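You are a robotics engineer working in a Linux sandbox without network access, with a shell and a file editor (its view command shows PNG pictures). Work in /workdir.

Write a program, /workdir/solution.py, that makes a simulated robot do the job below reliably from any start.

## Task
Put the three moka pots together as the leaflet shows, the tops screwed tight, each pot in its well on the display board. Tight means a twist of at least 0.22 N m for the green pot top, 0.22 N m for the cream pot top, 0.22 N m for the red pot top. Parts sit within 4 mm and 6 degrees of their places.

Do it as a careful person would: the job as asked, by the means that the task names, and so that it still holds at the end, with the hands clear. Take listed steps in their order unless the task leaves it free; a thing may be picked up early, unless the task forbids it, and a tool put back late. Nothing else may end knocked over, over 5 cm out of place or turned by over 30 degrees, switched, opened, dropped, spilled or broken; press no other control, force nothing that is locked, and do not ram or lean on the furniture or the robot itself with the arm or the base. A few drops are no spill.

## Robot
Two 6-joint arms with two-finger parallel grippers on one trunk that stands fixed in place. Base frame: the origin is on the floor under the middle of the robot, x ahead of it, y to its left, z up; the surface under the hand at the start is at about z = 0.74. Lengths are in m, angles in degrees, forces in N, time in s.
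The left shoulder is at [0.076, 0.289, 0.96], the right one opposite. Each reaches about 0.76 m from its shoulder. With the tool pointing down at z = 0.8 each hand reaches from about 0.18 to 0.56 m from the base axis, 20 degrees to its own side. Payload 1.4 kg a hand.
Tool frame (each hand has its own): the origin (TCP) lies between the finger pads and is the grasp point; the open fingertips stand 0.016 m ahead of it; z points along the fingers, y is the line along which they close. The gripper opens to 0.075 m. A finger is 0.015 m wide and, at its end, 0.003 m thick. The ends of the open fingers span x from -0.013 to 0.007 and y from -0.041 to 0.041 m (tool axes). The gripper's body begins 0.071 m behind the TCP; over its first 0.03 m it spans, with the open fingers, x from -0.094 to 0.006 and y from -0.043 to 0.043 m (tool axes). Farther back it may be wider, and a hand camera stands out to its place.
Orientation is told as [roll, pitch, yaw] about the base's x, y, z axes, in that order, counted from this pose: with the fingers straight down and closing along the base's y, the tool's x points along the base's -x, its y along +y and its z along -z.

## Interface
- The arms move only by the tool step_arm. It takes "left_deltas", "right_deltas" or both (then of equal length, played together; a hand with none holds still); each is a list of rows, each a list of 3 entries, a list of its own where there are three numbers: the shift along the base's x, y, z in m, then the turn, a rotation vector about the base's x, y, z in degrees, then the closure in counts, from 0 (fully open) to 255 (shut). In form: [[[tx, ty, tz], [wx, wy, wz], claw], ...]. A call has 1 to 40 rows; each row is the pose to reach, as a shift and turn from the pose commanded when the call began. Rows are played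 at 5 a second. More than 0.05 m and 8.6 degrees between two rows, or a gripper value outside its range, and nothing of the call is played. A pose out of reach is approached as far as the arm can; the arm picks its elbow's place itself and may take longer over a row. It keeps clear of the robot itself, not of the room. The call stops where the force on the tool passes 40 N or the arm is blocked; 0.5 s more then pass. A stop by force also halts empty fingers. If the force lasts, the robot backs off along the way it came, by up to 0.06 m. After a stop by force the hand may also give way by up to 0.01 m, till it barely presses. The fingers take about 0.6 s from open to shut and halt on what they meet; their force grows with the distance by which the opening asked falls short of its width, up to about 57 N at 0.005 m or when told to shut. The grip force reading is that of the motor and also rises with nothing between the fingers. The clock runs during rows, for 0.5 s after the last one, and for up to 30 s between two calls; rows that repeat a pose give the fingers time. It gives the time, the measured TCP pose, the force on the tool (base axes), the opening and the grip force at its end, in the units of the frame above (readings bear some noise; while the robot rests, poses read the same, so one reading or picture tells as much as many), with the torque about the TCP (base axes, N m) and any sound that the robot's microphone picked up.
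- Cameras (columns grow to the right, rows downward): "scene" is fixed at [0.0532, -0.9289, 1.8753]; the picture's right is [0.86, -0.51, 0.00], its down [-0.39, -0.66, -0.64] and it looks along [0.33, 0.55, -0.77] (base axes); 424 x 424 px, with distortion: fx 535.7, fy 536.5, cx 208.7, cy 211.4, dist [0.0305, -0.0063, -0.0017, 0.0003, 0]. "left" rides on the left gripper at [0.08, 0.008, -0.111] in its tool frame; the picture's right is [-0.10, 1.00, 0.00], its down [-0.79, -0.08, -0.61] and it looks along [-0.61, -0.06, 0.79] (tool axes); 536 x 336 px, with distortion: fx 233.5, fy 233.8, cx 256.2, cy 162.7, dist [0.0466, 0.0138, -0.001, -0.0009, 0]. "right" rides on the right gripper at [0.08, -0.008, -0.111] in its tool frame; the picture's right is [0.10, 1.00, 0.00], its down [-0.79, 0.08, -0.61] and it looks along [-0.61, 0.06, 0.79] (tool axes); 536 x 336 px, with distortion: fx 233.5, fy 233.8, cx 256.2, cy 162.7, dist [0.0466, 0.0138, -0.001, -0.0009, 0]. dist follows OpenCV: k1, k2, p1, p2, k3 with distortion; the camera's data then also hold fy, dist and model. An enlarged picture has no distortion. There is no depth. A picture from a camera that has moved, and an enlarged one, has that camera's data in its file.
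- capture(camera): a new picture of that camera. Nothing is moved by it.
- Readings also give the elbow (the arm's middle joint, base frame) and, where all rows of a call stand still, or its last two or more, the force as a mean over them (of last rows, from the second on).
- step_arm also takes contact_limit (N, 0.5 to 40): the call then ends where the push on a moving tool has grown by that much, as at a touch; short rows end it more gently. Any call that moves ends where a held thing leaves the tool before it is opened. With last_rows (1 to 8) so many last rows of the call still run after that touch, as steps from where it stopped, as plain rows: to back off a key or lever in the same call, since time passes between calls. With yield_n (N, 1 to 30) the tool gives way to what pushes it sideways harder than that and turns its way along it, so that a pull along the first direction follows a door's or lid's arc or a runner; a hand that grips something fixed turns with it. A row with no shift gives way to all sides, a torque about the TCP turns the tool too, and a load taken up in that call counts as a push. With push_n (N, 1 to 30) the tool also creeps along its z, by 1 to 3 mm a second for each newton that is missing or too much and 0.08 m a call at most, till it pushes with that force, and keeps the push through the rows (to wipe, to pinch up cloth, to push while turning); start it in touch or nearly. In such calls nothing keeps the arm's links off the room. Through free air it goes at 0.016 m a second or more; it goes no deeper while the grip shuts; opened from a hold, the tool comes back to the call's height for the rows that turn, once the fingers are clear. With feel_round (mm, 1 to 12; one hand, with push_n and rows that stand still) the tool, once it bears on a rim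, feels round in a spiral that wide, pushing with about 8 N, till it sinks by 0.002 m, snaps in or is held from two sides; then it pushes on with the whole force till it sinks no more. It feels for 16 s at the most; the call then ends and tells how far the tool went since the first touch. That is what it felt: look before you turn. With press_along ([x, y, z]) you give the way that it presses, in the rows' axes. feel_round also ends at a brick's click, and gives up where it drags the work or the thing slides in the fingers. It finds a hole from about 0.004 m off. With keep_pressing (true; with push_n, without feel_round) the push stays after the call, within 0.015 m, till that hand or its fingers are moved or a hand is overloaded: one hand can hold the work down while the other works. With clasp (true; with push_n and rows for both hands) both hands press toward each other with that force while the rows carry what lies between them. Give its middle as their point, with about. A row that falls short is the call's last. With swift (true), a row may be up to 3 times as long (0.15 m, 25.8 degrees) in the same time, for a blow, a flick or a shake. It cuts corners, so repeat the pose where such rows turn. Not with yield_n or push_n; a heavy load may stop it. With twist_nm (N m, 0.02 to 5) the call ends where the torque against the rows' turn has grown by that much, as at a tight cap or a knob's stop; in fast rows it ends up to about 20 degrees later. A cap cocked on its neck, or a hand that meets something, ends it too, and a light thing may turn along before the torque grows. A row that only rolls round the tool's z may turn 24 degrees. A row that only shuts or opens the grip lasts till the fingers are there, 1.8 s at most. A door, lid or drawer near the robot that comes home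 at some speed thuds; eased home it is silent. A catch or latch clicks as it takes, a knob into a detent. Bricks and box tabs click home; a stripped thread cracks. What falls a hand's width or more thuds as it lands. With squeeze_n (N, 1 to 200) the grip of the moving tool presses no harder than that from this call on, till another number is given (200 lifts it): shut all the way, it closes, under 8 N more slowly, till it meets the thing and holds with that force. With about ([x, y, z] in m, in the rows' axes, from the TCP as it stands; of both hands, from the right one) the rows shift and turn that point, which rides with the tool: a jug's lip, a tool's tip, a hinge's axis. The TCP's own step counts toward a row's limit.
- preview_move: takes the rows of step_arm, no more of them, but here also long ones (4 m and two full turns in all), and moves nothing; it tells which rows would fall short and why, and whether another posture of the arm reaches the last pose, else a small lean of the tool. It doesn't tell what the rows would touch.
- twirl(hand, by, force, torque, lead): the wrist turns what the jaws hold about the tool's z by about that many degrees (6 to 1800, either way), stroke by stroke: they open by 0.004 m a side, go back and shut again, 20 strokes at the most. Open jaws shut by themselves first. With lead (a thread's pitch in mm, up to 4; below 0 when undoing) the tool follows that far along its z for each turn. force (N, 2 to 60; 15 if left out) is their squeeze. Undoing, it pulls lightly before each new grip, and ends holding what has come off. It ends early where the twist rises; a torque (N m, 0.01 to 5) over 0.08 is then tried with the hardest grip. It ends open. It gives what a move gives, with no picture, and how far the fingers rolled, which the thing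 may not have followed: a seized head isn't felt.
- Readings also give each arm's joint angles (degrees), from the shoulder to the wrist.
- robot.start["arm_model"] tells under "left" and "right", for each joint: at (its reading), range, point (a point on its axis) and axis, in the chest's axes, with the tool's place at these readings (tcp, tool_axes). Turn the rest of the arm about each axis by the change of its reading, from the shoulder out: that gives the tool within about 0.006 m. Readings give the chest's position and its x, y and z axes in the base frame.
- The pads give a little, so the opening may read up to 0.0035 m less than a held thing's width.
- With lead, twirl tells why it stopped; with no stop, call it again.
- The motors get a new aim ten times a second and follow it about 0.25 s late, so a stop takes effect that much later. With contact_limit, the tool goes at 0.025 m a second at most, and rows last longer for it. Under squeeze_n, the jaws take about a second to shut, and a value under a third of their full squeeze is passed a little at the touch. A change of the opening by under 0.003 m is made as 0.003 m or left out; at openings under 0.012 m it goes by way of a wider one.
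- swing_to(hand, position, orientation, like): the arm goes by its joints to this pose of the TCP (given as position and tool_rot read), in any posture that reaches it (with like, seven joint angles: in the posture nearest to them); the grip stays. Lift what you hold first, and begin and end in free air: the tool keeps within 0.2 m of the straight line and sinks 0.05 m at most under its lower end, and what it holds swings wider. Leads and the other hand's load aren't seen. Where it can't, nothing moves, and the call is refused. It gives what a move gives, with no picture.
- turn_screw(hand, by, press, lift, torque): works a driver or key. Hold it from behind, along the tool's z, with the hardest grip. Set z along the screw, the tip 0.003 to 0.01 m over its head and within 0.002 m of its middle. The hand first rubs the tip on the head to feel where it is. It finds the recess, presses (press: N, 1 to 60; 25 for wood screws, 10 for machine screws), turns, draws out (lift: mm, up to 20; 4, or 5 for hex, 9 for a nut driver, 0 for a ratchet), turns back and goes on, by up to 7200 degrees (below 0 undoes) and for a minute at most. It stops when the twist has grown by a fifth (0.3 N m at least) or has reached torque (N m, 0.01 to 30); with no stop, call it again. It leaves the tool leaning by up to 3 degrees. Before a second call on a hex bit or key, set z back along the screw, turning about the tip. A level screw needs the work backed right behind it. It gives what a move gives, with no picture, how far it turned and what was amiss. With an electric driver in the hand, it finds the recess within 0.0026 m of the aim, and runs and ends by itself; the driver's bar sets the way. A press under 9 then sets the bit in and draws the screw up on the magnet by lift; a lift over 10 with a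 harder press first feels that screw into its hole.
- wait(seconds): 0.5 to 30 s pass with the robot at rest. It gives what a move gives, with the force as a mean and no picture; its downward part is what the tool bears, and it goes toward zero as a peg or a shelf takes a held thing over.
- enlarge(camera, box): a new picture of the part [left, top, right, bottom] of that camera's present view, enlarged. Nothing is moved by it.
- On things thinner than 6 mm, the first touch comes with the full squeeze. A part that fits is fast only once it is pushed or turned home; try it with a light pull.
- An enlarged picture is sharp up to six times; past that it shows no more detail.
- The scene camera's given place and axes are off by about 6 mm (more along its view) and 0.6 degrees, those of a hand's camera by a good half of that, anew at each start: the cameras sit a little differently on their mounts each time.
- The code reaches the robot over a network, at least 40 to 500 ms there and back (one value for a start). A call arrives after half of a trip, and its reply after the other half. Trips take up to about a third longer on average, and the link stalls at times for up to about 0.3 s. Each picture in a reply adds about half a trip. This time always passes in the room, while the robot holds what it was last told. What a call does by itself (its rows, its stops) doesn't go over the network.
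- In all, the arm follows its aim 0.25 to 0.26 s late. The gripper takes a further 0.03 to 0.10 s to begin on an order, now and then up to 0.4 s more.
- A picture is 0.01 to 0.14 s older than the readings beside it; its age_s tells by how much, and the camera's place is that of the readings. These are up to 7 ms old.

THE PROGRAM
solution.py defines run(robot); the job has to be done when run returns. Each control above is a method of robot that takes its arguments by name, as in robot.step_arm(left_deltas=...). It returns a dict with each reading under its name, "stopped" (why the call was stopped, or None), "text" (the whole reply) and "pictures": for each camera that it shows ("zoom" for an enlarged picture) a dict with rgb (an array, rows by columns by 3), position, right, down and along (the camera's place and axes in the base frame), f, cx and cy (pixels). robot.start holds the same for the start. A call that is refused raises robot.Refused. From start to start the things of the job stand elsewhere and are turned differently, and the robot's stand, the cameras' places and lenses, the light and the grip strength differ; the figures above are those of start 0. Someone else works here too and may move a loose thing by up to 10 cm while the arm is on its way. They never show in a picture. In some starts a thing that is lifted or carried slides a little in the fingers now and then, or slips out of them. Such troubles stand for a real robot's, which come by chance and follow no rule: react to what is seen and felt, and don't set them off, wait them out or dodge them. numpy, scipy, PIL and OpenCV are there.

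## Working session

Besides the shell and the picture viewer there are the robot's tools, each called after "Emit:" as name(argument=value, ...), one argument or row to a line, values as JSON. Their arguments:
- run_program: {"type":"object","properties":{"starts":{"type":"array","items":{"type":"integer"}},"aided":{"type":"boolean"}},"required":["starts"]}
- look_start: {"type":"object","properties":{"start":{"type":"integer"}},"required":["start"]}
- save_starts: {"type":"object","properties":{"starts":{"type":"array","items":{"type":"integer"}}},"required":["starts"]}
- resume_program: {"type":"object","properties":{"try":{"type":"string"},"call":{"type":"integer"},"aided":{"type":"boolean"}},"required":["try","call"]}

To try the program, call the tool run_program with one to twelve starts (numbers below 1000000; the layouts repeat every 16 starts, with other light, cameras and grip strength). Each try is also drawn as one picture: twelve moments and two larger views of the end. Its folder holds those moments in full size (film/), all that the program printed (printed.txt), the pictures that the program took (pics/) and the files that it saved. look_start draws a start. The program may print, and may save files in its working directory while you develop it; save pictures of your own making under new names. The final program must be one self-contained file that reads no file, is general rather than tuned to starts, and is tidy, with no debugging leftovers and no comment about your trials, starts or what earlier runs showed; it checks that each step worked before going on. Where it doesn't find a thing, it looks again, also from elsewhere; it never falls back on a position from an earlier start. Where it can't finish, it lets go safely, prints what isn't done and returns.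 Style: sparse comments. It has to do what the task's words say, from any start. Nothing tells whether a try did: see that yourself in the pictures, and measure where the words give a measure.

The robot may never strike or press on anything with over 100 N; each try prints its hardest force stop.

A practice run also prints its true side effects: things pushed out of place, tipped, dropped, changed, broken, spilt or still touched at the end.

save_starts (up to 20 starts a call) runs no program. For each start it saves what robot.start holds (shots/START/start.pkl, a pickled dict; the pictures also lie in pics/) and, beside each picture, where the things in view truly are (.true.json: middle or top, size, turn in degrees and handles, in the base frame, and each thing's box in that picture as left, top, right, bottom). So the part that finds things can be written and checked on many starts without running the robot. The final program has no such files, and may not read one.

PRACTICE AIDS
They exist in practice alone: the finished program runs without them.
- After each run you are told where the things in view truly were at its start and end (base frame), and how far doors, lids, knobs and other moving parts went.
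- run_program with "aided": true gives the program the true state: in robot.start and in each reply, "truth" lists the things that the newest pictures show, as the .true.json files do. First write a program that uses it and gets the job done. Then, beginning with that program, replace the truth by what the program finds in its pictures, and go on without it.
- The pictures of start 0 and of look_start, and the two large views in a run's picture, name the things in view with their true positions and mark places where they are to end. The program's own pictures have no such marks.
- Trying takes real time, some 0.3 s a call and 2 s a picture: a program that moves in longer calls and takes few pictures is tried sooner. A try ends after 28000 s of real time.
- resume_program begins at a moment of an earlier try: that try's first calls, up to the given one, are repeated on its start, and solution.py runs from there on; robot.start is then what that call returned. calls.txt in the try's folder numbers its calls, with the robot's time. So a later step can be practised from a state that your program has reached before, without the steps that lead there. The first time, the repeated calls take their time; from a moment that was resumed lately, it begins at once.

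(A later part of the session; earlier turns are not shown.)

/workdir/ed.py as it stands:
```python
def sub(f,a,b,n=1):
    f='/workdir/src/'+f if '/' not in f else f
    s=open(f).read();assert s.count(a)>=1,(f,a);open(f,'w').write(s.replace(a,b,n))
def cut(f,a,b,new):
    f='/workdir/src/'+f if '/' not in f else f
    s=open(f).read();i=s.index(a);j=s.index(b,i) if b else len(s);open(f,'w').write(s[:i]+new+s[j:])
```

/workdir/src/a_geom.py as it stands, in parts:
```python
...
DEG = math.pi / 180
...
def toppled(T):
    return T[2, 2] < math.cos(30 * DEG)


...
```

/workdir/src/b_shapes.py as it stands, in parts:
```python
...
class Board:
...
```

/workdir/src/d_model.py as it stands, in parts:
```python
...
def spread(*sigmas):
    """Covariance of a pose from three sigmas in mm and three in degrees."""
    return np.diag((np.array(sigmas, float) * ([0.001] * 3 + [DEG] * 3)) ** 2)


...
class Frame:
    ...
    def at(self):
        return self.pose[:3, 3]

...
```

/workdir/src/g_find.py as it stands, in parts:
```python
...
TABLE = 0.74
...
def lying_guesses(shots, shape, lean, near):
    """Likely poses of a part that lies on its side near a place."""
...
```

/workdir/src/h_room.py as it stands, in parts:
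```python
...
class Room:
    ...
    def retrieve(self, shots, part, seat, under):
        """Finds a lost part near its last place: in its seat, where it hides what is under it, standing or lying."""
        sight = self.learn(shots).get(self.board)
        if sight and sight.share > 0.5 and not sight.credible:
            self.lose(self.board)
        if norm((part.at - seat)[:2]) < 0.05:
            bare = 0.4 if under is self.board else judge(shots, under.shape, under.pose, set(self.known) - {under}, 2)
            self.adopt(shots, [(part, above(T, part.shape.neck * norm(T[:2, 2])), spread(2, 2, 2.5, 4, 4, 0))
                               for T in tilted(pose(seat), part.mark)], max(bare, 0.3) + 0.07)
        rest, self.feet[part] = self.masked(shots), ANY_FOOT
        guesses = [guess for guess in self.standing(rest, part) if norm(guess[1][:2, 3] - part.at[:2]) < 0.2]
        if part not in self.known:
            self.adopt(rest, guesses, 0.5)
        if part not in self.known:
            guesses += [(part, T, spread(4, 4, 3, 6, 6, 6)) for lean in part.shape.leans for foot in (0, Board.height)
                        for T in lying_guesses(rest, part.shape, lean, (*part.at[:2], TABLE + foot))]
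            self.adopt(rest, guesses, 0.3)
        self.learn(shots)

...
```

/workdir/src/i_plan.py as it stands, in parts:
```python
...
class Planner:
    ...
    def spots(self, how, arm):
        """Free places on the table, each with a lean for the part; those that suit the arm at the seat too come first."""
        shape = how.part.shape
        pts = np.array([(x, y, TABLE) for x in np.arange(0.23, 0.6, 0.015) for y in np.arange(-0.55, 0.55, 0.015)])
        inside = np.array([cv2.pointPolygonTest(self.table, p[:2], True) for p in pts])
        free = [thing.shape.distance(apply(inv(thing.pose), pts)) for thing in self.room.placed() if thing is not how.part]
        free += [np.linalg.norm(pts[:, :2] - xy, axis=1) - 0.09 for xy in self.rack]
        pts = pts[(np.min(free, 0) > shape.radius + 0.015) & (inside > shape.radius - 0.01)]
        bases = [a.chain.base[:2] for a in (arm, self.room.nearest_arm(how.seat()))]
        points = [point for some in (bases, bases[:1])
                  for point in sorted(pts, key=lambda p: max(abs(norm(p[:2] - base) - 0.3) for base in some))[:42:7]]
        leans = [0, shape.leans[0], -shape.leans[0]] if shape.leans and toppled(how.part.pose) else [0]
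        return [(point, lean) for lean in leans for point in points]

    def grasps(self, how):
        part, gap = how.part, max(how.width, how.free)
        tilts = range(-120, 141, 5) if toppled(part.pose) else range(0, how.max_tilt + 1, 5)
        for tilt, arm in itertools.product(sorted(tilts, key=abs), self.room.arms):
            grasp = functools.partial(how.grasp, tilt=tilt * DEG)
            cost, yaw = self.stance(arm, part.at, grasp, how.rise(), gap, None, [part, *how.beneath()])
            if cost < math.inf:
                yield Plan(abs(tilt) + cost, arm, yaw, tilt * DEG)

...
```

```bash
cd /workdir && cat src/g_find.py && sed -n 100,244p src/d_model.py
```

```text
# ---------------------------------------------------------------- finding things

TABLE = 0.74
CELL = 0.0012
GRID = np.stack(np.meshgrid(np.arange(0.13, 0.86, CELL), np.arange(-0.76, 0.76, CELL), indexing="ij"), -1)


def from_above(view, camera_pose, z):
    """The picture's edges, and where it shows anything, laid on a level plane."""
    coarse = GRID[::8, ::8]
    seen = apply(inv(camera_pose), np.dstack([coarse, np.full(coarse.shape[:2], z)]))
    uv = np.where(seen[..., 2:] > 0.02, view.project(seen), -1e4).astype(np.float32)
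    uv = cv2.warpAffine(uv, 8 * np.eye(2, 3), GRID.shape[1::-1], borderValue=(-1e4, -1e4))
    clear = cv2.erode(cv2.remap(view.clear, uv, None, cv2.INTER_NEAREST), None)
    return edge_field(cv2.remap(view.smooth, uv, None, cv2.INTER_LINEAR)) * clear[..., None], clear


def match(field, pts, tangents):
    """How well level edges fit with their origin at each cell of the plane."""
    cells = np.round(pts[:, :2] / CELL).astype(int)
    half = np.abs(cells).max(0) + 3
    angle = 2 * np.arctan2(-tangents[:, 1], tangents[:, 0])
    score = 0
    for k, part in enumerate((np.cos(angle), np.sin(angle))):
        kernel = np.zeros(2 * half + 1, np.float32)
        np.add.at(kernel, tuple((cells + half).T), part / len(pts))
        score = score + cv2.filter2D(field[..., k], -1, cv2.GaussianBlur(kernel, (0, 0), 0.7),
                                     borderType=cv2.BORDER_CONSTANT)
    return score


def peaks(score, count, least):
    cells = np.argwhere((score == cv2.dilate(score, np.ones((21, 21)))) & (score > least))
    return [(score[i, j], GRID[i, j]) for i, j in sorted(cells, key=lambda c: -score[tuple(c)])[:count]]


class Shot:
    """A picture, and where its camera was as far as is known by now."""

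    def __init__(self, view, camera):
        self.view, self.camera = view, camera
        self.angles = None if camera.parent is None else camera.parent.angles

    @property
    def pose(self):
        return self.camera.local if self.angles is None else self.camera.parent.truly(self.angles) @ self.camera.local

    def observe(self, things, doubted=()):
        chain = self.camera.parent
        if chain is None:
            return self.camera.observe(self.view, things, doubted)
        present = chain.angles
        chain.set(self.angles)
        sights = self.camera.observe(self.view, things, doubted)
        chain.set(present)
        return sights

    def without(self, parts):
        """The same picture with these parts masked."""
        shot = copy.copy(self)
        shot.view = copy.copy(self.view)
        skins = [apply(inv(self.pose) @ part.pose, part.shape.skin) for part in parts]
        shot.view.cover([skin for skin in skins if skin[:, 2].min() > 0.02])
        return shot

    def colours(self, pts):
        """The picture's colours at points of the room, and whether they are in view."""
        seen = apply(inv(self.pose), pts)
        uv = self.view.project(seen)
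        return sample(self.view.smooth, uv), (sample(self.view.clear, uv) > 0.99) & (seen[..., 2] > 0.02)


def right_colour(shot, shape, T):
    eye = apply(inv(T), shot.pose[:3, 3])
    for pts, wanted in shape.patches:
        colours, seen = shot.colours(apply(T, pts))
        seen &= ~shape.hides(pts, eye)
        if seen.sum() > 5:
            r, g, b = colours[seen].T + 5
            low, middle, high = np.percentile(g / np.maximum(r, b), (12, 50, 88))
            dark = np.percentile(r, 20) < 135
            tests = {"green": high > (1 if dark else 1.08), "red": low < 0.55, "plain": 0.55 < middle < 1.08, "black": dark}
            if not tests[wanted]:
                return False
    return True


def judge(shots, shape, T, others, slack):
    """How well all the pictures bear out that the shape stands at T, give or take some mm."""
    total, weight = 0.0, 0.3
    cov = spread(slack, slack, slack / 2, *np.multiply((2, 2, 4), toppled(T)))
    for shot in shots:
        back = inv(shot.pose)
        M = twice(back[:3, :3])
        mark = apply(back @ T, shape.mark)
        blockers = [(o.shape, back @ o.pose) for o in others if in_line(shape, mark, o.shape, apply(back @ o.pose, o.mark))]
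        result = fit(shot.view, shape, back @ T, M @ cov @ M.T, blockers)
        if result is not None:
            share = result.share * min(1.0, 0.001 * shot.view.focal[0] / norm(mark))
            total += share * result.quality * (1 if right_colour(shot, shape, T) else 0.4)
            weight += share
    return total / weight


def round_guesses(shots, shape, foot):
    rim = shape.mark[2]
    rings = joined([(*circle(r, z, 150), 1) for r, z, _ in shape.rings if abs(z - rim) < 0.002])
    total, weight = 0, 0.5
    for shot in shots:
        field, clear = from_above(shot.view, shot.pose, foot + rim)
        score = match(field, *rings[:2])
        total = total + 0.3 * score + 0.7 * cv2.dilate(score, None)
        weight = weight + cv2.blur(clear, (40, 40))
    return [pose((*xy, foot)) for _, xy in peaks(total / weight, 4, 0.12)]


def lying_guesses(shots, shape, lean, near):
    """Likely poses of a part that lies on its side near a place."""
    tiles, steps = (np.array([(x, y, 0) for x in side for y in side])
                    for side in (0.05 * np.arange(-3, 4), 0.0025 * np.arange(-10, 11)))
    guesses = []
    for tile, yaw in itertools.product(tiles + near, np.arange(0, 360, 15) * DEG):
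        T, score = pose(tile, rot_z(yaw)) @ shape.rest(lean), np.zeros(len(steps))
        for view, back in ((shot.view, inv(shot.pose)) for shot in shots):
            shifts = view.project(apply(back, tile + steps + 0.02 * UP))
            if sample(view.clear, shifts).any():
                pts, tangents, weights, share = visible_outline(view, shape, back @ T, spacing=0.005)
                if share > 0.3:
                    uv, normals = view.trace(pts, tangents)
                    support = view.support(uv + (shifts - shifts.mean(0))[:, None], normals, 1.5)
                    score += share * support @ balanced(normals, weights)
        guesses.append((score.max(), pose(steps[score.argmax()]) @ T))
    return [T for _, T in sorted(guesses, key=lambda g: -g[0])[:8]]


def board_guesses(shots, board):
    planes = [from_above(shot.view, shot.pose, TABLE + board.height) for shot in shots]
    field = cv2.GaussianBlur(sum(p[0] for p in planes) / (sum(p[1] for p in planes) + 0.3)[..., None], (0, 0), 1)
    pts, tangents, _ = board.outline(None, 0.004)
    turns = np.array([rot_z(a) for a in np.arange(0, 360, 0.5) * DEG])
    tx, ty = np.moveaxis(tangents @ turns.transpose(0, 2, 1), 2, 0)[:2]
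    guesses = []
    for well, radius in zip(board.wells, board.well_radii):
        for _, xy in peaks(match(field, *circle(radius, 0, 150)), 8, 0.05):
            cells = (((pts - well) @ turns.transpose(0, 2, 1))[..., :2] + xy - GRID[0, 0]) / CELL
            f = sample(field, cells[..., ::-1])
            score = (f[..., 0] * (tx * tx - ty * ty) - 2 * f[..., 1] * tx * ty).mean(1)
            guesses.append((score.max(), pose((*xy, TABLE), turns[score.argmax()]) @ pose(-well)))
    return [T for _, T in sorted(guesses, key=lambda g: -g[0])[:4]]


def leaflet_guess(shots, leaflet):
    inner, outer = (np.vstack([segment(a, b, 10)[0] for a, b in zip(c, c[1:] + c[:1])])
                    for c in (leaflet.corners(-0.016), leaflet.corners(0.016)))
    best, steps = np.array([0.65, 0, 0]), np.array([0.015, 0.025, 3 * DEG])
    for count, band in ((12, 1), (4, 0.6), (4, 0.25)):
        grid = best + steps * np.stack(np.meshgrid(*[np.arange(-count, count + 1)] * 3), -1).reshape(-1, 3)
        turns = Rotation.from_rotvec(-grid[:, 2:] * UP).as_matrix()
        places = np.column_stack([grid[:, :2], np.full(len(grid), TABLE)])[:, None]
        score = 0
        for shot in shots:
            (a, seen_a), (b, seen_b) = (shot.colours((inner + outer + s * band * (outer - inner)) / 2 @ turns + places)
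                                        for s in (-1, 1))
            score = score + (np.clip((a - b).min(2), -60, 60) * (seen_a & seen_b)).sum(1)
        best, steps = grid[score.argmax()], steps / 3
    return pose((*best[:2], TABLE), rot_z(best[2]))


def handle_turn(shots, top):
    """The turn about its axis that lays a top's handle on a dark bar in the pictures, and the bar's contrast."""
    angles = np.arange(-180, 180) * DEG
    pts, tangents = (a @ Rotation.from_rotvec(-angles[:, None] * UP).as_matrix() for a in top.shape.handle)
    score = 0
    for shot in shots:
        eye = apply(inv(top.pose), shot.pose[:3, 3])
        across = np.cross(tangents, pts - eye)
        across /= np.linalg.norm(across, axis=2, keepdims=True)
        colours, seen = shot.colours(apply(top.pose, [pts + d * across for d in (-0.008, 0.008, -0.0035, 0.0035)]))
        tone = np.log(colours.max(3) + 30)
        seen = seen.all(0) & ~top.shape.hides(pts.reshape(-1, 3), eye).reshape(pts.shape[:2])
        score = score + (np.clip(tone[:2].min(0) - tone[2:].mean(0), -0.3, 0.8) * seen).mean(1)
    score = ndimage.gaussian_filter1d(score, 1.5, mode="wrap")
    return angles[score.argmax()], score.max()
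    def correct(self, x):
        self.local = shifted(self.local, x, apply(self.local, self.mark))


class Chain:
    """The links of an arm, and the errors by which the hand's true pose differs from its reading."""

    parent = None
    axes = np.array([(0, 0, 1), (0, 1, 0), (0, 1, 0), (0, 1, 0), (1, 0, 0), (0, 0, 1)], float)
    links = np.array([(0, 0, 0), (0.02, 0, 0), (0, 0, 0.264), (0.245, 0, 0.06), (0, 0, -0.074), (0, 0, 0)])
    wrist = np.array([0.044, 0, 0.1663])
    sigmas = np.concatenate([[0.0045] * 3, [0.001] * 18, DEG * np.array(
        [2, 2, 2, 2, 2, 4] + [0.15] * 6 + [0, 1, 1, 10, 10, 0] + [0.8, 0.8])])

    def __init__(self, estimate, side, chest):
        self.base = np.asarray(chest) + (0.06, 0.3 * side, 0)
        ends = DEG * np.array([[148 * side, -88, -62, -178, -88, -118], [-173 * side, 118, 85, -2, 88, 118]])
        self.low, self.high = ends.min(0), ends.max(0)
        self.estimate, self.angles = estimate, np.zeros(6)
        self.forget()

    def forget(self):
        self.errors = np.zeros(len(self.sigmas))
        self.estimate.reset(self, np.diag(self.sigmas ** 2))
        self.set(self.angles)

    def frames(self, q, shifts=np.zeros((7, 3)), lean=(0, 0)):
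        out = [pose(self.base, rot((*lean, 0)))]
        for link, shift, axis, angle in zip(self.links, shifts, self.axes, q):
            out.append(out[-1] @ pose(link + shift, rot(axis * angle)))
        return out[1:] + [out[-1] @ pose(shifts[6] - self.wrist)]

    def solve(self, T):
        """Joint angles of a pose as it is read; the arm is stretched out toward one that is too far."""
        w = apply(T, self.wrist) - self.base
        swing = math.atan2(w[1], w[0])
        M = rot_z(-swing) @ T[:3, :3]
        pitch = math.atan2(M[0, 2], M[2, 2])
        upper, fore, drop = self.links[2, 2], norm(self.links[3]), -self.links[4, 2]
        r, z = norm(w[:2]) - self.links[1, 0] + drop * math.sin(pitch), w[2] + drop * math.cos(pitch)
        d = min(max(math.hypot(r, z), 0.05), upper + fore - 1e-6)
        shoulder = math.atan2(r, z) - math.acos((upper ** 2 + d * d - fore ** 2) / (2 * upper * d))
        elbow = (math.asin((upper ** 2 + fore ** 2 - d * d) / (2 * upper * fore))
                 + math.atan2(self.links[3, 2], self.links[3, 0]))
        return np.array([swing, shoulder, elbow, pitch - shoulder - elbow,
                         -math.asin(np.clip(M[1, 2], -1, 1)), math.atan2(M[1, 0], M[1, 1])])

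    def truly(self, q, errors=None):
        shifts, offsets, gains, sags, lean = np.split(self.errors if errors is None else errors, (21, 27, 33, 39))
        frames = np.array(self.frames(q))
        axes = np.einsum("kij,kj->ki", frames[:6, :3, :3], self.axes)
        loads = np.cross(axes, apply(frames[6], (0.044, 0, 0.1)) - frames[:6, :3, 3])[:, 2]
        return self.frames(q + offsets + gains * q + sags * loads, shifts.reshape(7, 3), lean)[6]

    def angles_for(self, T, margin=0.0):
        """The angles to command so that the hand truly gets to T; None if there are none."""
        aim = T
        for _ in range(3):
            q = self.solve(aim)
            aim = self.frames(q)[6] @ inv(self.truly(q)) @ T
        q = self.solve(aim)
        return q if (q > self.low + margin).all() and (q < self.high - margin).all() else None

    def heading(self, point):
        return math.atan2(point[1] - self.base[1], point[0] - self.base[0])

    def drift(self, share):
        self.estimate.loosen(self, np.diag((share * self.sigmas) ** 2))

    def set(self, q):
        self.angles, self.pose, self.slopes = q, self.truly(q), None

    def slope(self, point):
        if self.slopes is None:
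            self.slopes = np.array([motion(self.pose, self.truly(self.angles, self.errors + e), self.pose[:3, 3])
                                    for e in 1e-5 * np.eye(len(self.errors))]).T / 1e-5
        return lever(point - self.pose[:3, 3]) @ self.slopes

    def correct(self, x):
        self.errors = self.errors + x
        self.pose = self.truly(self.angles)


def search(view, pts, tangents, weights, pivot, cov, count=120, step=1.5):
    """The likely motion about the pivot that lays the outline best on the picture's edges."""
    pick = slice(None, None, max(1, len(pts) // count))
    pts, tangents, weights = pts[pick], tangents[pick], weights[pick] / weights[pick].sum()
    values, vectors = np.linalg.eigh(cov)
    root = vectors * np.sqrt(np.maximum(values, 0))
    J = edge_slopes(view, pts, tangents, pivot)[2] @ root
    values, vectors = np.linalg.eigh(2 * J.T @ (J * weights[:, None]))
    pixels, ways = np.sqrt(np.maximum(values[3:], 1e-9)), (root @ vectors[:, 3:]).T

    def support(x):
        R = Rotation.from_rotvec(x[:, 3:]).as_matrix().transpose(0, 2, 1)
        traced = view.trace((pts - pivot) @ R + (pivot + x[:, :3])[:, None], tangents @ R)
        return view.support(*traced, 0.9 * 1.5 ** round(math.log(pitch / step, 1.5))) @ weights

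    best, extent, pitch = np.zeros(3), 3.5 * pixels, step
    while np.prod(2 * (extent // pitch) + 1) > 6000:
        pitch *= 1.2
    while True:
        axes = [np.arange(-(e // pitch), e // pitch + 1) * pitch / p for e, p in zip(extent, pixels)]
        grid = best + np.stack(np.meshgrid(*axes), -1).reshape(-1, 3)
        score = np.concatenate([support(x) for x in np.array_split(grid @ ways, 1 + len(grid) // 100)])
        best = grid[(score * np.exp(-0.015 * (grid ** 2).sum(1))).argmax()]
        if pitch <= step:
            return best @ ways
        extent, pitch = np.minimum(extent, 1.5 * pitch), max(step, pitch / 2.5)


Fit = namedtuple("Fit", "information pull quality share points pose")


def fit(view, shape, T, cov, blockers=()):
    """Lays a shape that is expected at T (camera frame) on the picture.

    Gives the information and pull of its edges, their quality, the share and number of them in view, and its pose.
    """
    pivot = apply(T, shape.mark)
    spacing = float(np.clip(3 * norm(pivot) / view.focal[0], 0.001, 0.003))
    pts, tangents, weights, share = visible_outline(view, shape, T, blockers, spacing)
    if len(pts) < 20:
        return None
    x = search(view, pts, tangents, weights, pivot, cov)
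    for reaches in ((3, 2.2), (1.8, 1.5, 1.5)):
        placed = shifted(T, x, pivot)
        pts, tangents, weights, share = visible_outline(view, shape, placed, blockers, spacing)
        if len(pts) < 20:
            return None
        for reach in reaches:
            M = shifted(T, x, pivot) @ inv(placed)
            outline = apply(M, pts), tangents @ M[:3, :3].T
            information, pull = edge_equations(view, *outline, weights, pivot + x[:3], reach)
            pull = pull + information @ x
            x = cov @ np.linalg.solve(np.eye(6) + information @ cov, pull)
    uv, normals = view.trace(*outline)
    quality = float(view.support(uv, normals) @ balanced(normals, weights))
    return Fit(information, pull, quality, share, len(pts), shifted(T, x, pivot))


def tilted(T, mark):
    """The pose, and poses that are tilted all round about the mark."""
    tilts = [(0, 0, 0), *circle(10 * DEG, 0, 6)[0], *circle(20 * DEG, 0, 12)[0]]
    return [T @ pose(mark, rot(tilt)) @ pose(-mark) for tilt in tilts]
```

```bash
cd /workdir && for r in 022_start43:138 023_start53:70; do f=runs/${r%:*}/log.txt; n=$(grep -n "left the tool" $f | head -1 | cut -d: -f1); sed -n "$((n-7)),$((n+9))p" $f | cut -c1-170; echo; done; f=runs/020_start39/log.txt; n=$(grep -n "slipped" $f | head -1 | cut -d: -f1); sed -n "$((n-7)),$((n+6))p" $f | cut -c1-170
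```

```text
#129 p47 t208  NOT SEATED large funnel [ 0.7  1.4  3.4] 6.1 base large boiler [ 362.  -171.8  752.1] tilt 0.2 yaw -36 | err [ 8.   6.2  0.1] tilt 0 yaw -138
#129 p47 t208 PICK large funnel right tilt 0 yaw 13 cost 1
#131 p48 t211   see 0.66 0.93 large funnel [ 357.  -172.9  765.1] tilt 6.4 | err [ 5.   6.1  5.1] tilt 7 yaw -101 
#134 p49 t214   see 0.87 0.93 large funnel [ 356.9 -173.4  765.2] tilt 6.5 | err [ 4.9  5.6  5.2] tilt 7 yaw -101 
#135 p49 t216   creep miss [ 0.7 -0.2 -1.2] r lag [ 0.2 -0.2  0.4] 0.5 F [-0.5 -0.6  0.9] Tz 0.05 gap 75.0
#136 p49 t217   creep miss [ 0.3 -0.2  0.7] r lag [ 0.5 -0.3  0.9] 0.5 F [-0.3 -0.1  1.9] Tz 0.04 gap 75.0
#137 p49 t220   hold -1.2 r lag [ 0.2 -0.5  0.9] 0.1 F [ 2.7  1.7  2.1] Tz 0.00 gap 57.8
#138 p49 t221 EVENT {'stopped': 'stopped in row 3 (right hand): the held thing left the tool; the commanded pose is now the measured one', 'stopped in row 3 (right hand)'
#138 p49 t221 TROUBLE in play stopped in row 3 (right hand): the held thing left the tool; the commanded pose is now the measured one
#138 p49 t221 RECOVER
#140 p49 t224 FIND large funnel
#142 p50 t225   credible 13 doubt []
#144 p51 t227   credible 12 doubt []
#146 p52 t229   credible 11 doubt []
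#148 p53 t231   credible 12 doubt []
#148 p53 t231 retrieve True large funnel [ 362.5 -173.6  761.6] tilt 0.7 | err [ 8.5  6.4  0.6] tilt 0 yaw -105
#148 p53 t231  seated large funnel [ 0.8 -0.8  0.2] 0.9 base large boiler [ 361.7 -171.7  752.1] tilt 0.2 yaw -36 | err [ 7.7  7.3  0.1] tilt 0 yaw -138

#61 p29 t120   see 0.70 1.00 medium boiler [ 306.8  143.8  739.8] tilt 0.0 yaw -0 | err [  0.8 -14.2  -0.2] tilt 0 yaw -88 
#61 p29 t120   credible 7 doubt ['cream top 0.28']
#64 p30 t124   see 0.93 1.00 medium boiler [ 306.8  143.7  739.8] tilt 0.0 yaw -0 | err [  0.8 -14.3  -0.2] tilt 0 yaw -88 
#65 p30 t126   creep miss [ 0.2  0.1 -1.3] l lag [-0.1  0.3  1. ] 0.4 F [ 0.8 -0.7  2.2] Tz 0.02 gap 75.1
#66 p30 t127   creep miss [ 0.4  0.3  0. ] l lag [ 0.2  0.6  1. ] 0.3 F [ 0.6  0.3  2.7] Tz 0.04 gap 75.1
#67 p30 t129   hold -0.4 l lag [ 0.   0.5  0.7] 0.2 F [-1.2 -0.3  3. ] Tz -0.03 gap 53.6
#68 p30 t131  put None yaw -56
#70 p30 t134 EVENT {'stopped': 'stopped in row 4 (left hand): the held thing left the tool; the commanded pose is now the measured one', 'stopped in row 4 (left hand)': '
#70 p30 t134 TROUBLE in play stopped in row 4 (left hand): the held thing left the tool; the commanded pose is now the measured one
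#70 p30 t134 RECOVER
#72 p30 t137 FIND medium boiler
#74 p31 t138   credible 11 doubt []
#76 p32 t140   credible 9 doubt []
#78 p33 t142   credible 7 doubt []
#80 p34 t144   credible 7 doubt []
#80 p34 t144 retrieve True medium boiler [ 364.7  123.3  738.8] tilt 0.3 yaw -0 | err [  0.7 -13.7  -1.2] tilt 0 yaw -95
#80 p34 t144 PICK medium boiler left tilt 15 yaw -30 cost 17

#307 p110 t440   credible 7 doubt []
#309 p111 t442   credible 2 doubt []
#311 p112 t444   credible 2 doubt ['small boiler 0.02', 'small funnel 0.09']
#313 p113 t447   credible 3 doubt ['small boiler 0.01', 'small funnel 0.20']
#315 p114 t449   credible 10 doubt ['small boiler -0.03']
#315 p114 t449 identify 11 missing [] [] median err [-0.3 -4.9 -0. ]
#315 p114 t449  put None yaw 56
#316 p114 t470 TROUBLE in mount the small plate slipped
#316 p114 t470 RECOVER
#318 p114 t472 FIND small plate
#320 p114 t478 EVENT {'heard': 'thud'}
#321 p115 t478   credible 2 doubt []
#323 p116 t480   credible 2 doubt []
#325 p117 t482   credible 2 doubt []
```

```bash
cd /workdir && cat src/b_shapes.py | sed -n 1,135p
```

```text
# ---------------------------------------------------------------- the things of the job

SIZES = ("small", "medium", "large")
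COLOURS = ("green", "cream", "red")
KINDS = ("boiler", "funnel", "plate", "top", "lid")


def circle(r, z, n):
    a = np.linspace(0, 2 * math.pi, n, endpoint=False)
    c, s = np.cos(a), np.sin(a)
    return np.stack([r * c, r * s, z + 0 * a], 1), np.stack([-s, c, 0 * a], 1)


def segment(a, b, n):
    a, b = np.asarray(a, float), np.asarray(b, float)
    return a + np.linspace(0.06, 0.94, n)[:, None] * (b - a), np.tile(unit(b - a), (n, 1))


def polygon(corners, spacing):
    return [(*segment(a, b, int(math.dist(a, b) / spacing)), 1) for a, b in zip(corners, corners[1:] + corners[:1])]


def joined(pieces):
    return (np.vstack([p[0] for p in pieces]), np.vstack([p[1] for p in pieces]),
            np.concatenate([np.full(len(p[0]), float(p[2])) for p in pieces]))


class Round:
    """A turned part, given in mm as (radius, height) above the middle of its foot."""

    def __init__(self, kind, size):
        self.kind, self.size = kind, size
        self.name = f"{(COLOURS if kind in ('top', 'lid') else SIZES)[size]} {kind}"
        n = 23.5 + 3.5 * size
        paint = ("green", "plain", "red")[size]
        blocks, sides = [], []
        if kind == "boiler":
            h, b = 52 + 8 * size, 32 + 5 * size
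            profile = [(0, 0), (b - 2, 0), (b, 2), (b - 0.3, 11), (n + 2.1, h - 13), (n, h - 12),
                       (n, h - 1), (n - 0.8, h), (n - 2.7, h), (n - 2.7, 3), (0, 3)]
            rings = [(n - 2.7, h, 1), (n - 0.8, h, 0.7), (n + 2.1, h - 13, 0.7), (b, 2, 0.3)]
            flanks, sides, patches = [2, 3, 5], [(3, 6)], {"plain": [(n - 1.7, h)]}
        elif kind == "funnel":
            h, cup = 44 + 8 * size, 28.2 + 5 * size
            profile = [(0, 0), (4.5, 0), (4.5, cup - 9), (n - 3.9, cup), (n - 3.9, h - 1.2),
                       (n - 1, h - 1.2), (n - 1, h), (n - 5.3, h), (n - 5.3, cup), (0, cup)]
            rings = [(n - 5.3, h, 1), (n - 1, h, 1), (n - 3.9, cup, 0.5), (n - 5.3, cup, 0.3)]
            flanks, sides, patches = [1, 2, 3], [(1, 3), (3, 5)], {"plain": [(n - 3, h)]}
        elif kind == "plate":
            h = 7.5
            profile = [(0, 0), (n - 8, 0), (n - 7, 2.6), (n - 0.9, 2.6), (n - 0.9, 6.6), (n - 1.8, h), (0, h)]
            rings = [(n - 7.2, h, 0.6), (n - 0.9, 6.6, 1), (n - 0.9, 2.6, 0.8)]
            flanks, patches = [], {"plain": [(n - 4, h)]}
        elif kind == "top":
            h = 66 + 8 * size
            profile = [(0, 16), (n + 1.2, 16), (n + 1.2, 0), (n + 3.5, 0), (n + 3.5, 18.2), (n + 0.2, 20.3),
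                       (n + 7, h), (n + 4.4, h), (n - 1.6, 18.3), (6, 18.3), (3.5, h - 17.6), (0, h - 17.6)]
            rings = [(n + 4.4, h, 1), (n + 7, h, 1), (3.5, h - 17.6, 1), (n + 3.5, 18.2, 0.7),
                     (n + 0.2, 20.3, 0.6), (n + 3.5, 0, 0.3), (n - 1.6, 18.3, 0.5)]
            flanks, patches = [5], {paint: [(n + 3, h - 8), (n, h - 32), (n + 6.5, h - 8), (n + 4, h - 32)]}
            blocks = [(-n - 7, 11, h), (n + 26, 15, h)]
            bends = np.array([(n + 12, 0, h - 10), (n + 25, 0, h - 9.5), (n + 32, 0, h - 18), (n + 34, 0, h - 40)])
            self.handle = joined([(*segment(a / 1000, b / 1000, 6), 1) for a, b in zip(bends, bends[1:])])[:2]
        else:
            h = 29
            profile = [(0, 0), (n + 2, 0), (n + 3, 5), (n + 7, 5), (n + 7, 7), (8, 14), (8, 24),
                       (7, 27), (4, 28.6), (0, h)]
            rings = [(n + 7, 7, 1), (8, 14, 0.7)]
            flanks, patches = [5], {paint: [(n, 10)], "black": [(7.5, 26)]}
        self.height = h / 1000
        self.profile = np.array(profile) / 1000
        self.radius = self.profile[:, 0].max()
        self.neck = n / 1000
        self.rings = [(r / 1000, z / 1000, w) for r, z, w in rings]
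        self.flanks = flanks
        self.patches = [(np.vstack([circle(r, z, 40)[0] for r, z in at]) / 1000, colour) for colour, at in patches.items()]
        self.leans = [math.atan2(*(self.profile[j] - self.profile[i])[::-1]) for i, j in sides]
        self.mark = np.array([0, 0, self.rings[0][1]])
        self.blocks = [(0, self.radius, self.height), *np.divide(blocks, 1000)]
        self.foot = circle(self.neck, 0, 8)[0]
        self.skin = np.vstack([circle(r, z, 16)[0] for r, z in self.profile])
        self.hull = np.vstack([circle(r, 0, 10)[0] + (x, 0, 0) for x, r, _ in self.blocks] + [(0, 0, 0)])

    def rest(self, lean):
        """Its pose on a level surface, leaning toward x, with its middle over the origin."""
        lowest = (self.profile @ (abs(math.sin(lean)), -math.cos(lean))).max()
        return pose((-self.height / 2 * math.sin(lean), 0, lowest), rot_y(lean))

    def distance(self, pts):
        return np.min([np.maximum(np.hypot(pts[..., 0] - x, pts[..., 1]) - r, np.abs(pts[..., 2] - top / 2) - top / 2)
                       for x, r, top in self.blocks], 0)

    def hides(self, pts, eye):
        """Which of the points (own frame) the body hides from the eye."""
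        d = eye - pts
        length = np.linalg.norm(d, axis=1, keepdims=True)
        d = d / length
        (r0, z0), (dr, dz) = self.profile[:-1].T, np.diff(self.profile, axis=0).T
        dz = np.where(dz == 0, 1e-5, dz)
        k = dr / dz
        u, v = r0 + k * (pts[:, 2:] - z0), k * d[:, 2:]
        a = (d[:, :2] ** 2).sum(1, keepdims=True) - v * v + 1e-12
        b = (pts[:, :2] * d[:, :2]).sum(1, keepdims=True) - u * v
        disc = b * b - a * ((pts[:, :2] ** 2).sum(1, keepdims=True) - u * u)
        hit = np.zeros(len(pts), bool)
        for sign in (-1, 1):
            t = (-b + sign * np.sqrt(np.abs(disc))) / a
            s = (pts[:, 2:] + t * d[:, 2:] - z0) / dz
            hit |= ((disc > 0) & (t > 0.0003) & (t < length) & (s >= 0) & (s <= 1)).any(1)
        return hit

    def outline(self, eye, spacing=0.002):
        """Points, tangents and weights of the edges that are seen from the eye."""
        pieces = [(*circle(r, z, max(12, int(2 * math.pi * r / spacing))), w) for r, z, w in self.rings]
        for i in self.flanks:
            (r0, z0), (r1, z1) = self.profile[i], self.profile[i + 1]
            c = (r0 + (r1 - r0) / (z1 - z0) * (eye[2] - z0)) / max(norm(eye[:2]), 1e-6)
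            for side in (-1, 1) if abs(c) < 0.95 else ():
                R = rot_z(math.atan2(eye[1], eye[0]) + side * math.acos(c))
                count = max(2, int((z1 - z0) * norm(eye[:2]) / norm(eye) / spacing))
                pieces.append((*segment(R @ (r0, 0, z0), R @ (r1, 0, z1), count), 0.4))
        pts, tangents, weights = joined(pieces)
        seen = ~self.hides(pts, eye)
        return pts[seen], tangents[seen], weights[seen]


class Board:
    kind, name, patches = "board", "display board", ()
    half = np.array([0.19, 0.06])
    height, floor, radius = 0.018, 0.012, 0.2
    wells = np.array([[-0.135, 0.005, 0], [-0.005, 0.005, 0], [0.13, 0.005, 0]])
    well_radii = (0.0333, 0.0383, 0.0433)
    mark, foot = np.array([0, 0, height]), CUBE * (*half, 0)
```

```bash
cd /workdir && cat src/a_geom.py src/b_shapes2.py src/f_arm.py
```

```text
import contextlib
import copy
import functools
import itertools
import math
from collections import namedtuple

import cv2
import numpy as np
from scipy import ndimage
from scipy.spatial.transform import Rotation

UP = np.array([0.0, 0.0, 1.0])
DEG = math.pi / 180
CUBE = np.array([(x, y, z) for x in (-1, 1) for y in (-1, 1) for z in (-1, 1)], float)


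def rot(v):
    return cv2.Rodrigues(np.asarray(v, float))[0]


def rotvec(R):
    return Rotation.from_matrix(R).as_rotvec()


def rot_y(a):
    return rot((0, a, 0))


def rot_z(a):
    return rot((0, 0, a))


def wrap(a):
    return (a + math.pi) % (2 * math.pi) - math.pi


def norm(v):
    return float(np.linalg.norm(v))


def unit(v):
    return np.asarray(v, float) / max(norm(v), 1e-12)


def pose(p=(0, 0, 0), R=None):
    T = np.eye(4)
    T[:3, 3] = p
    if R is not None:
        T[:3, :3] = R
    return T


def inv(T):
    return pose(-T[:3, :3].T @ T[:3, 3], T[:3, :3].T)


def apply(T, pts):
    return np.asarray(pts) @ T[:3, :3].T + T[:3, 3]


def above(T, height):
    return pose(height * UP) @ T


def yaw_of(T):
    return math.atan2(-T[0, 1], T[1, 1])


def toppled(T):
    return T[2, 2] < math.cos(30 * DEG)


def righting(T):
    """The least turn that stands the z axis of a pose upright."""
    axis = np.cross(T[:3, 2], UP)
    return rot(unit(axis) * math.atan2(norm(axis), T[2, 2]))


def blend(A, B, s):
    turn = rot(s * rotvec(B[:3, :3] @ A[:3, :3].T))
    return pose(A[:3, 3] + s * (B[:3, 3] - A[:3, 3]), turn @ A[:3, :3])


class Gripper:
    """The hand in its own frame: z from the TCP back to the wrist, x away from the camera."""

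    kind, radius, mark = "gripper", 0.04, np.zeros(3)
    opening, tip = 0.075, 0.016
    sections = ((-16, 6, 0, 3), (10, 29, 1.3, 7.4), (40, 59, 3, 19.7), (53, 94, 4, 24), (72, 94, 4, 24))
    edges = (((-6.2, 3.4, -13), (-6.2, 6.9, 7), 12), ((-6.2, 8.5, 13), (-6.2, 19.75, 40), 16),
             ((-3, 0, -15.7), (3, 0, -15.7), 3), ((9, 0.1, -11.8), (23, 0.25, 4.45), 10),
             ((-5.8, 0.6, -16.4), (-5.8, 1.9, -16.4), 4))

    def __init__(self, gap):
        self.gap = gap

    def on_finger(self, side, pts):
        return (np.asarray(pts) / 1000 + (0, self.gap / 2, 0)) * (1, side, 1)

    def outline(self, eye, spacing=None):
        return joined([(*segment(*self.on_finger(side, (a, b)), n), 1)
                       for side in (-1, 1) for a, b, n in self.edges])

    def solids(self):
        """Corners of the convex pieces of the fingers and the body."""
        slices = [[(x, y, z) for x in (-6.2, far) for y in (inner, outer)] for z, far, inner, outer in self.sections]
        pieces = [self.on_finger(side, a + b) for side in (-1, 1) for a, b in zip(slices, slices[1:])]
        return pieces + [np.array([(x, y, z) for x in (-0.007, 0.097) for y in (-0.045, 0.045) for z in (0.056, 0.1)])]

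    def balls(self):
        """Centres and radii of balls that make up the hand, its camera and the wrist."""
        plates = [(x, outer, z) for z, far, _, outer in self.sections for x in np.linspace(-6, far, 5)]
        plates += [(a + b) / 2 for a, b in zip(np.array(plates), plates[5:15])]
        balls = [(*p, 0) for side in (-1, 1) for p in self.on_finger(side, plates)]
        balls += [(x, y, 0.08, 0.02) for x in (0.01, 0.045, 0.08) for y in (-0.03, 0, 0.03)]
        balls += [(0.044, 0, z, 0.045) for z in (0.12, 0.16, 0.2, 0.24)]
        balls += [(-0.088, 0, 0.122, 0.026), (-0.045, 0, 0.121, 0.02)]
        return np.hsplit(np.array(balls), [3])


# ---------------------------------------------------------------- the arms

class Trouble(Exception):
    """A step did not work out."""


class Stopped(Trouble):
    """A move ended early."""


def reading(reply, side):
    return pose(reply[side + "_position"], Rotation.from_euler("xyz", reply[side + "_tool_rot"], True).as_matrix())


def distance(A, B, shift, turn):
    """The way from A to B, counted in steps of this shift (m) or turn (degrees)."""
    return max(norm(B[:3, 3] - A[:3, 3]) / shift, norm(rotvec(B[:3, :3] @ A[:3, :3].T)) / DEG / turn)


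class Arm:
    def __init__(self, robot, estimate, name):
        self.robot, self.name, self.side = robot, name, 1 if name == "left" else -1
        self.chain = Chain(estimate, self.side, robot.start["chest position"])
        self.fingers = Frame(estimate, Gripper(Gripper.opening)).put(np.eye(4), np.zeros((6, 6)), self.chain)
        self.note(robot.start)
        self.command, self.claw = self.read, 0
        self.mount = inv(self.read) @ View(robot.start["pictures"][name]).given
        self.camera = Camera(estimate, robot, name).put(self.mount, spread(2.7, 2.7, 3, 0.25, 0.25, 0.25), self.chain)

    def note(self, reply):
        self.read = reading(reply, self.name)
        self.force = np.array(reply[self.name + "_contact_force"])
        self.torque = np.array(reply[self.name + "_torque"])
        self.gap = self.fingers.shape.gap = reply[self.name + "_finger_gap"]
        self.chain.set(self.chain.solve(self.read))

    @property
    def pose(self):
        return self.chain.pose

    def picture(self, box=None):
        """A picture of the hand's camera, with the fingers measured and then masked."""
        view = self.camera.picture(box)
        self.read = view.given @ inv(self.mount)
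        self.chain.set(self.chain.solve(self.read))
        self.camera.measure(view, self.fingers)
        view.cover([apply(inv(self.camera.local), corners) for corners in self.fingers.shape.solids()])
        return view

    def solids(self, q=None):
        """Corners of boxes round the arm's links."""
        frames = self.chain.frames(self.chain.angles if q is None else q)
        joints = [self.chain.base - 0.05 * UP] + [T[:3, 3] for T in frames[1:5]]
        links = [np.vstack([a + 0.04 * CUBE, b + 0.04 * CUBE]) for a, b in zip(joints, joints[1:])]
        hand = [(0.045, 0, 0.1) + CUBE * (0.06, 0.065, 0.115), (-0.05, 0, 0.122) + CUBE * (0.06, 0.03, 0.025)]
        return links + [apply(frames[6], corners) for corners in hand]

    def play(self, aims, **options):
        """Plays poses, given as they are read, as rows."""
        for k in range(0, len(aims), 40):
            rows = [[(T[:3, 3] - self.command[:3, 3]).tolist(),
                     (rotvec(T[:3, :3] @ self.command[:3, :3].T) / DEG).tolist(), self.claw] for T in aims[k:k + 40]]
            try:
                reply = self.robot.step_arm(**{self.name + "_deltas": rows}, **options)
            except self.robot.Refused as refusal:
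                raise Trouble(f"the {self.name} arm refused a move: {refusal}") from None
            self.note(reply)
            self.command = self.read if reply["stopped"] else aims[k:k + 40][-1]
            if reply["stopped"]:
                raise Stopped(reply["stopped"])

    def aim(self, T):
        q = self.chain.angles_for(T)
        if q is None:
            raise Trouble(f"a pose is out of the {self.name} arm's reach")
        return self.chain.frames(q)[6]

    def line(self, aim, step, **options):
        n = max(1, math.ceil(distance(self.command, aim, step, 7)))
        self.play([blend(self.command, aim, (i + 1) / n) for i in range(n)], **options)

    def move(self, T, step=0.02, **options):
        self.line(self.aim(T), step, **options)

    def ease(self, T):
        """Comes down to T so slowly that the hand trails steadily."""
        over = above(T, 0.01)
        if self.chain.angles_for(over) is not None:
            self.move(over)
        self.move(T, 0.004)

    def stir(self, radius):
        turns = np.linspace(0, 6 * math.pi, 25)
        self.play([pose(rot_z(a) @ (radius * math.sin(a / 6), 0, 0)) @ self.command for a in turns])

    def creep(self, T, **options):
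        """Moves slowly by what is left from where the hand is to T."""
        aim = self.aim(T)
        self.line(pose(np.clip(self.command[:3, 3] - self.read[:3, 3], -0.005, 0.005)) @ aim, 0.004, **options)

    def bend(self, q1):
        q0, n = self.chain.solve(self.command), 1
        while np.abs(q1 - q0).max() > 0.2 * DEG:
            aims = [self.chain.frames(q0 + (q1 - q0) * i / n)[6] for i in range(n + 1)]
            worst = max(distance(a, b, 0.04, 8) for a, b in zip(aims, aims[1:]))
            if worst < 1:
                return self.play(aims[1:])
            n = math.ceil(n * worst + 0.01)

    def open_to(self, gap):
        """Sets the opening for the moves to come."""
        self.claw = int(np.clip(round(255 * (1 - gap / Gripper.opening)), 0, 255))

    def grip(self, gap, squeeze=200):
        self.open_to(gap)
        self.play([self.command], squeeze_n=squeeze)
```

```bash
cd /workdir && cat t14.py; cat src/e_camera.py
```

```text
import sys;sys.path.insert(0,'/workdir')
from rep import *
import off
exec(open('/workdir/dev.py').read(),off.__dict__)
R=Replay(sys.argv[1],int(sys.argv[2]))
try: off.run(R)
except End: pass
print('\n'.join(l[:170] for l in off._log[-int(sys.argv[3]):]))


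Sight = namedtuple("Sight", "quality share credible")
SURE = 0.55


def in_line(shape, mark, other, other_mark):
    """Whether two shapes with these marks (camera frame) may overlap in a picture."""
    sizes = sum(math.hypot(s.radius, s.mark[2]) / norm(m) for s, m in ((shape, mark), (other, other_mark)))
    return norm(unit(mark) - unit(other_mark)) < sizes


class Camera(Frame):
    def __init__(self, estimate, robot, name):
        super().__init__(estimate)
        self.robot, self.name = robot, name

    def picture(self, box=None):
        if box is None:
            return View(self.robot.capture(camera=self.name)["pictures"][self.name])
        return View(self.robot.enlarge(camera=self.name, box=[int(b) for b in box])["pictures"]["zoom"])

    def mosaic(self, area):
        """One sharp picture of the points of an area, put together from enlarged ones."""
        whole = self.picture()
        seen = apply(inv(whole.given), area)
        uv = whole.project(seen)
        uv = uv[((uv > 0) & (uv < whole.size - 1)).all(1)]
        zoom = float(np.clip(np.median(seen[:, 2]) / whole.focal[0] / 0.0008, 2, 5))
        low, side = np.floor(uv.min(0)), int(whole.size.min() / zoom)
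        size = tuple(int(n) for n in (uv.max(0) - low) * zoom)
        f, centre = whole.focal[0] * zoom, (whole.centre - low) * zoom
        total = np.zeros((*size[::-1], 4), np.float32)
        for cell in np.unique((uv - low) // (side - 8), axis=0):
            corner = np.clip(low + cell * (side - 8) - 4, 0, whole.size - side)
            tile = self.picture([*corner, *(corner + side)])
            fade = np.minimum(cv2.distanceTransform(tile.clear.astype(np.uint8), cv2.DIST_C, 3), 12)[..., None]
            scale = f / tile.focal[0]
            warp = np.column_stack([scale * np.eye(2), centre - scale * tile.centre])
            total += cv2.warpAffine(np.dstack([tile.rgb * fade, fade]), warp, size)
        right, down, along, position = whole.given[:3].T
        view = View({"rgb": total[..., :3] / np.maximum(total[..., 3:], 1e-3), "f": f, "cx": centre[0] + 0.5,
                     "cy": centre[1] + 0.5, "right": right, "down": down, "along": along, "position": position})
        view.clear *= total[..., 3] > 3
        return view

    def expectation(self, thing, point=None):
        J = twice(self.pose[:3, :3].T) @ self.estimate.slope(
            thing, self, apply(thing.pose, thing.mark) if point is None else point)
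        return J, J @ self.estimate.cov @ J.T

    def in_view(self, view, things):
        """The things that reach into the picture, each with its pose and with what may hide it."""
        back = inv(self.pose)
        poses = {t: back @ t.pose for t in things}
        marks = {t: apply(T, t.mark) for t, T in poses.items()}
        found = []
        for t in things:
            outside = np.abs(view.project(marks[t]) - view.size / 2) - view.size / 2
            if marks[t][2] > 0.03 and outside.max() < view.focal[0] * t.shape.radius / marks[t][2]:
                near = [o for o in things if o is not t and in_line(t.shape, marks[t], o.shape, marks[o])]
                found.append((t, poses[t], [(o.shape, poses[o]) for o in near]))
        return found

    def align(self, view, things):
        """A first, coarse fit of the camera to all that it sees."""
        found = self.in_view(view, things)
        outlines = [visible_outline(view, t.shape, T, blockers) for t, T, blockers in found]
        if sum(len(o[0]) for o in outlines) < 40:
            return
        pts, tangents, weights = (np.concatenate([o[k] for o in outlines]) for k in range(3))
        pivot = pts.mean(0)
        J = sum(self.expectation(f[0], apply(self.pose, pivot))[0] * len(o[0]) for f, o in zip(found, outlines)) / len(pts)
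        cov = J @ self.estimate.cov @ J.T
        slopes = edge_slopes(view, pts, tangents, pivot)[2]
        information = slopes.T @ slopes / len(pts)
        if np.trace(information @ cov) > 3 ** 2:
            x = search(view, pts, tangents, weights, pivot, cov, 400)
            self.estimate.update(J, information / 2, information @ x / 2)

    def measure(self, view, thing, blockers=(), doubted=False):
        """Fits one thing and, if the fit is credible, learns from it; a doubted one may have shifted or tilted."""
        J, cov = self.expectation(thing)
        T = inv(self.pose) @ thing.pose
        floor = spread(0.15, 0.15, 0.9, 0.3, 0.3, 0.3) * max(1.0, norm(T[:3, 3]) / view.focal[0] / 0.0005) ** 2
        result = fit(view, thing.shape, T, cov + 4 * floor, blockers)
        if result is None:
            return Sight(0.0, 0.0, False)
        information, pull, quality, share, points, _ = result
        if doubted and quality < SURE and isinstance(thing.shape, Round):
            fits = [fit(view, thing.shape, P, spread(4, 4, 4, 4, 4, 4), blockers) for P in tilted(T, thing.mark)]
            best = max([result] + [f for f in fits if f and f.share > 0.4], key=lambda f: f.quality)
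            if best.quality > max(0.45, quality + 0.13):
                thing.local = thing.local @ inv(T) @ best.pose
                self.estimate.loosen(thing, spread(3, 3, 3, 4, 4, 4))
                return self.measure(view, thing, blockers)
        damping = np.linalg.inv(np.eye(6) + information @ floor)
        information, pull = damping @ information, damping @ pull
        x = np.linalg.solve(information + np.linalg.inv(100 * (cov + floor)), pull)
        surprise = x @ np.linalg.solve(np.eye(6) + information @ cov, information @ x)
        credible = quality > 0.28 and (share > 0.2 or points > 80) and surprise < 40
        if credible:
            self.estimate.update(J, information, pull)
        return Sight(quality, share, credible)

    def observe(self, view, things, doubted):
        self.align(view, [t for t in things if not t.held])
        found = self.in_view(view, things)
        found.sort(key=lambda f: -f[0].shape.radius / norm(f[1][:3, 3]))
        return {thing: self.measure(view, thing, blockers, thing in doubted) for thing, _, blockers in found}
```

```bash
cd /workdir && cp -r src tmp/src_bak2 && cat > tmp/e.py <<'E'
from ed import *
sub('src/h_room.py','''            guesses += [(part, T, spread(4, 4, 3, 6, 6, 6)) for lean in part.shape.leans for foot in (0, Board.height)
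                        for T in lying_guesses(rest, part.shape, lean, (*part.at[:2], TABLE + foot))]
''','''            postures = [*itertools.product(part.shape.leans, (0, Board.height)), (18 * DEG, 0), (35 * DEG, 0)]
            guesses += [(part, T, spread(4, 4, 3, 6, 6, 6)) for lean, foot in postures
                        for T in lying_guesses(rest, part.shape, lean, (*part.at[:2], TABLE + foot))]
''')
sub('src/g_find.py','*np.multiply((2, 2, 4), toppled(T)))','*np.multiply((3, 3, 4), leaning(T, 12)))')
sub('src/a_geom.py','''def toppled(T):
    return T[2, 2] < math.cos(30 * DEG)
''','''def leaning(T, degrees):
    return T[2, 2] < math.cos(degrees * DEG)
''')
sub('src/i_plan.py','if shape.leans and toppled(how.part.pose) else [0]','if shape.leans and leaning(how.part.pose, 45) else [0]')
sub('src/i_plan.py','''        tilts = range(-120, 141, 5) if toppled(part.pose) else range(0, how.max_tilt + 1, 5)
''','''        tilts = range(-30 * leaning(part.pose, 12), how.max_tilt + 1, 5)
        if leaning(part.pose, 30) and not how.inside:
            tilts = range(-120, 141, 5)
''')
E
PYTHONPATH=. python tmp/e.py; grep -n toppled src/*.py; cat mk.sh; cat off.py | head -5; sed -n 1,30p rep.py
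```

```text
#!/bin/bash
# mk.sh exp.py [state.pkl]
cd /workdir; (cat src/[a-f]_*.py xlib.py; if [ -n "$2" ]; then python embed.py $2; else echo STATE=None; fi; cat "$1") > solution.py
import glob,pickle,time,sys,json
for f in sorted(glob.glob('/workdir/src/*.py')): exec(compile(open(f).read(),f,'exec'))
from mont import mont
np.set_printoptions(precision=2,suppress=True,linewidth=190)
def tsize(n): return 0 if ('small' in n or 'green' in n) else 1 if ('medium' in n or 'cream' in n) else 2
# replay of a recorded try: replay(folder, upto picture, hook)
from off import *
import os
from PIL import Image
class End(BaseException): pass
class Replay:
    class Refused(Exception): pass
    def __init__(s,d,upto):
        s.start,s.rec=pickle.load(open(f'/workdir/runs/{d}/rec.pkl','rb'));s.i=0;s.upto=upto;s.last=None;s.p=0
        s.files=sorted([f for f in glob.glob(f'/workdir/runs/{d}/pics/*.png') if not os.path.basename(f).startswith('000_')],key=lambda f:int(os.path.basename(f).split('_')[0]))
    def step_arm(s,**k):
        if s.i<len(s.rec) and s.rec[s.i][0]=='step_arm': s.last=s.rec[s.i][2];s.i+=1
        return s.last
    def capture(s,**k):
        while s.i<len(s.rec) and not s.rec[s.i][2]['pictures']: s.i+=1
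        if s.i>=len(s.rec) or s.p>=s.upto: raise End
        r=s.rec[s.i][2];s.i+=1;s.p+=1;s.truth=r.get('truth')
        return {**r,'pictures':{c:{**p,'rgb':np.array(Image.open(s.files[p['rgb']-1]).convert('RGB'))} for c,p in r['pictures'].items()}}
    enlarge=capture
def overlay(room,shot,s=1):
    im=None;back=inv(shot.pose)
    for t,T,bl in shot.camera.in_view(shot.view,room.known) if shot.angles is None or shot.angles is shot.camera.parent.angles else [(t,back@t.pose,()) for t in room.known]:
        im=draw(shot.view,visible_outline(shot.view,t.shape,T,bl)[0],im,s)
    return im if im is not None else shot.view.rgb.astype(np.uint8)
def replay(d,upto,show=(),verbose=()):
    R=Replay(d,upto);job=Job(R);ims=[];learn=Room.learn
    def L(room,shots,*a,**k):
        r=learn(room,shots,*a,**k)
        if R.p in show and len(shots)==1:
            ims.append(overlay(room,shots[0],int(os.environ.get("S",1))));print(R.p,{t.shape.name:'%.2f %.2f %d'%s for t,s in r.items()})
```

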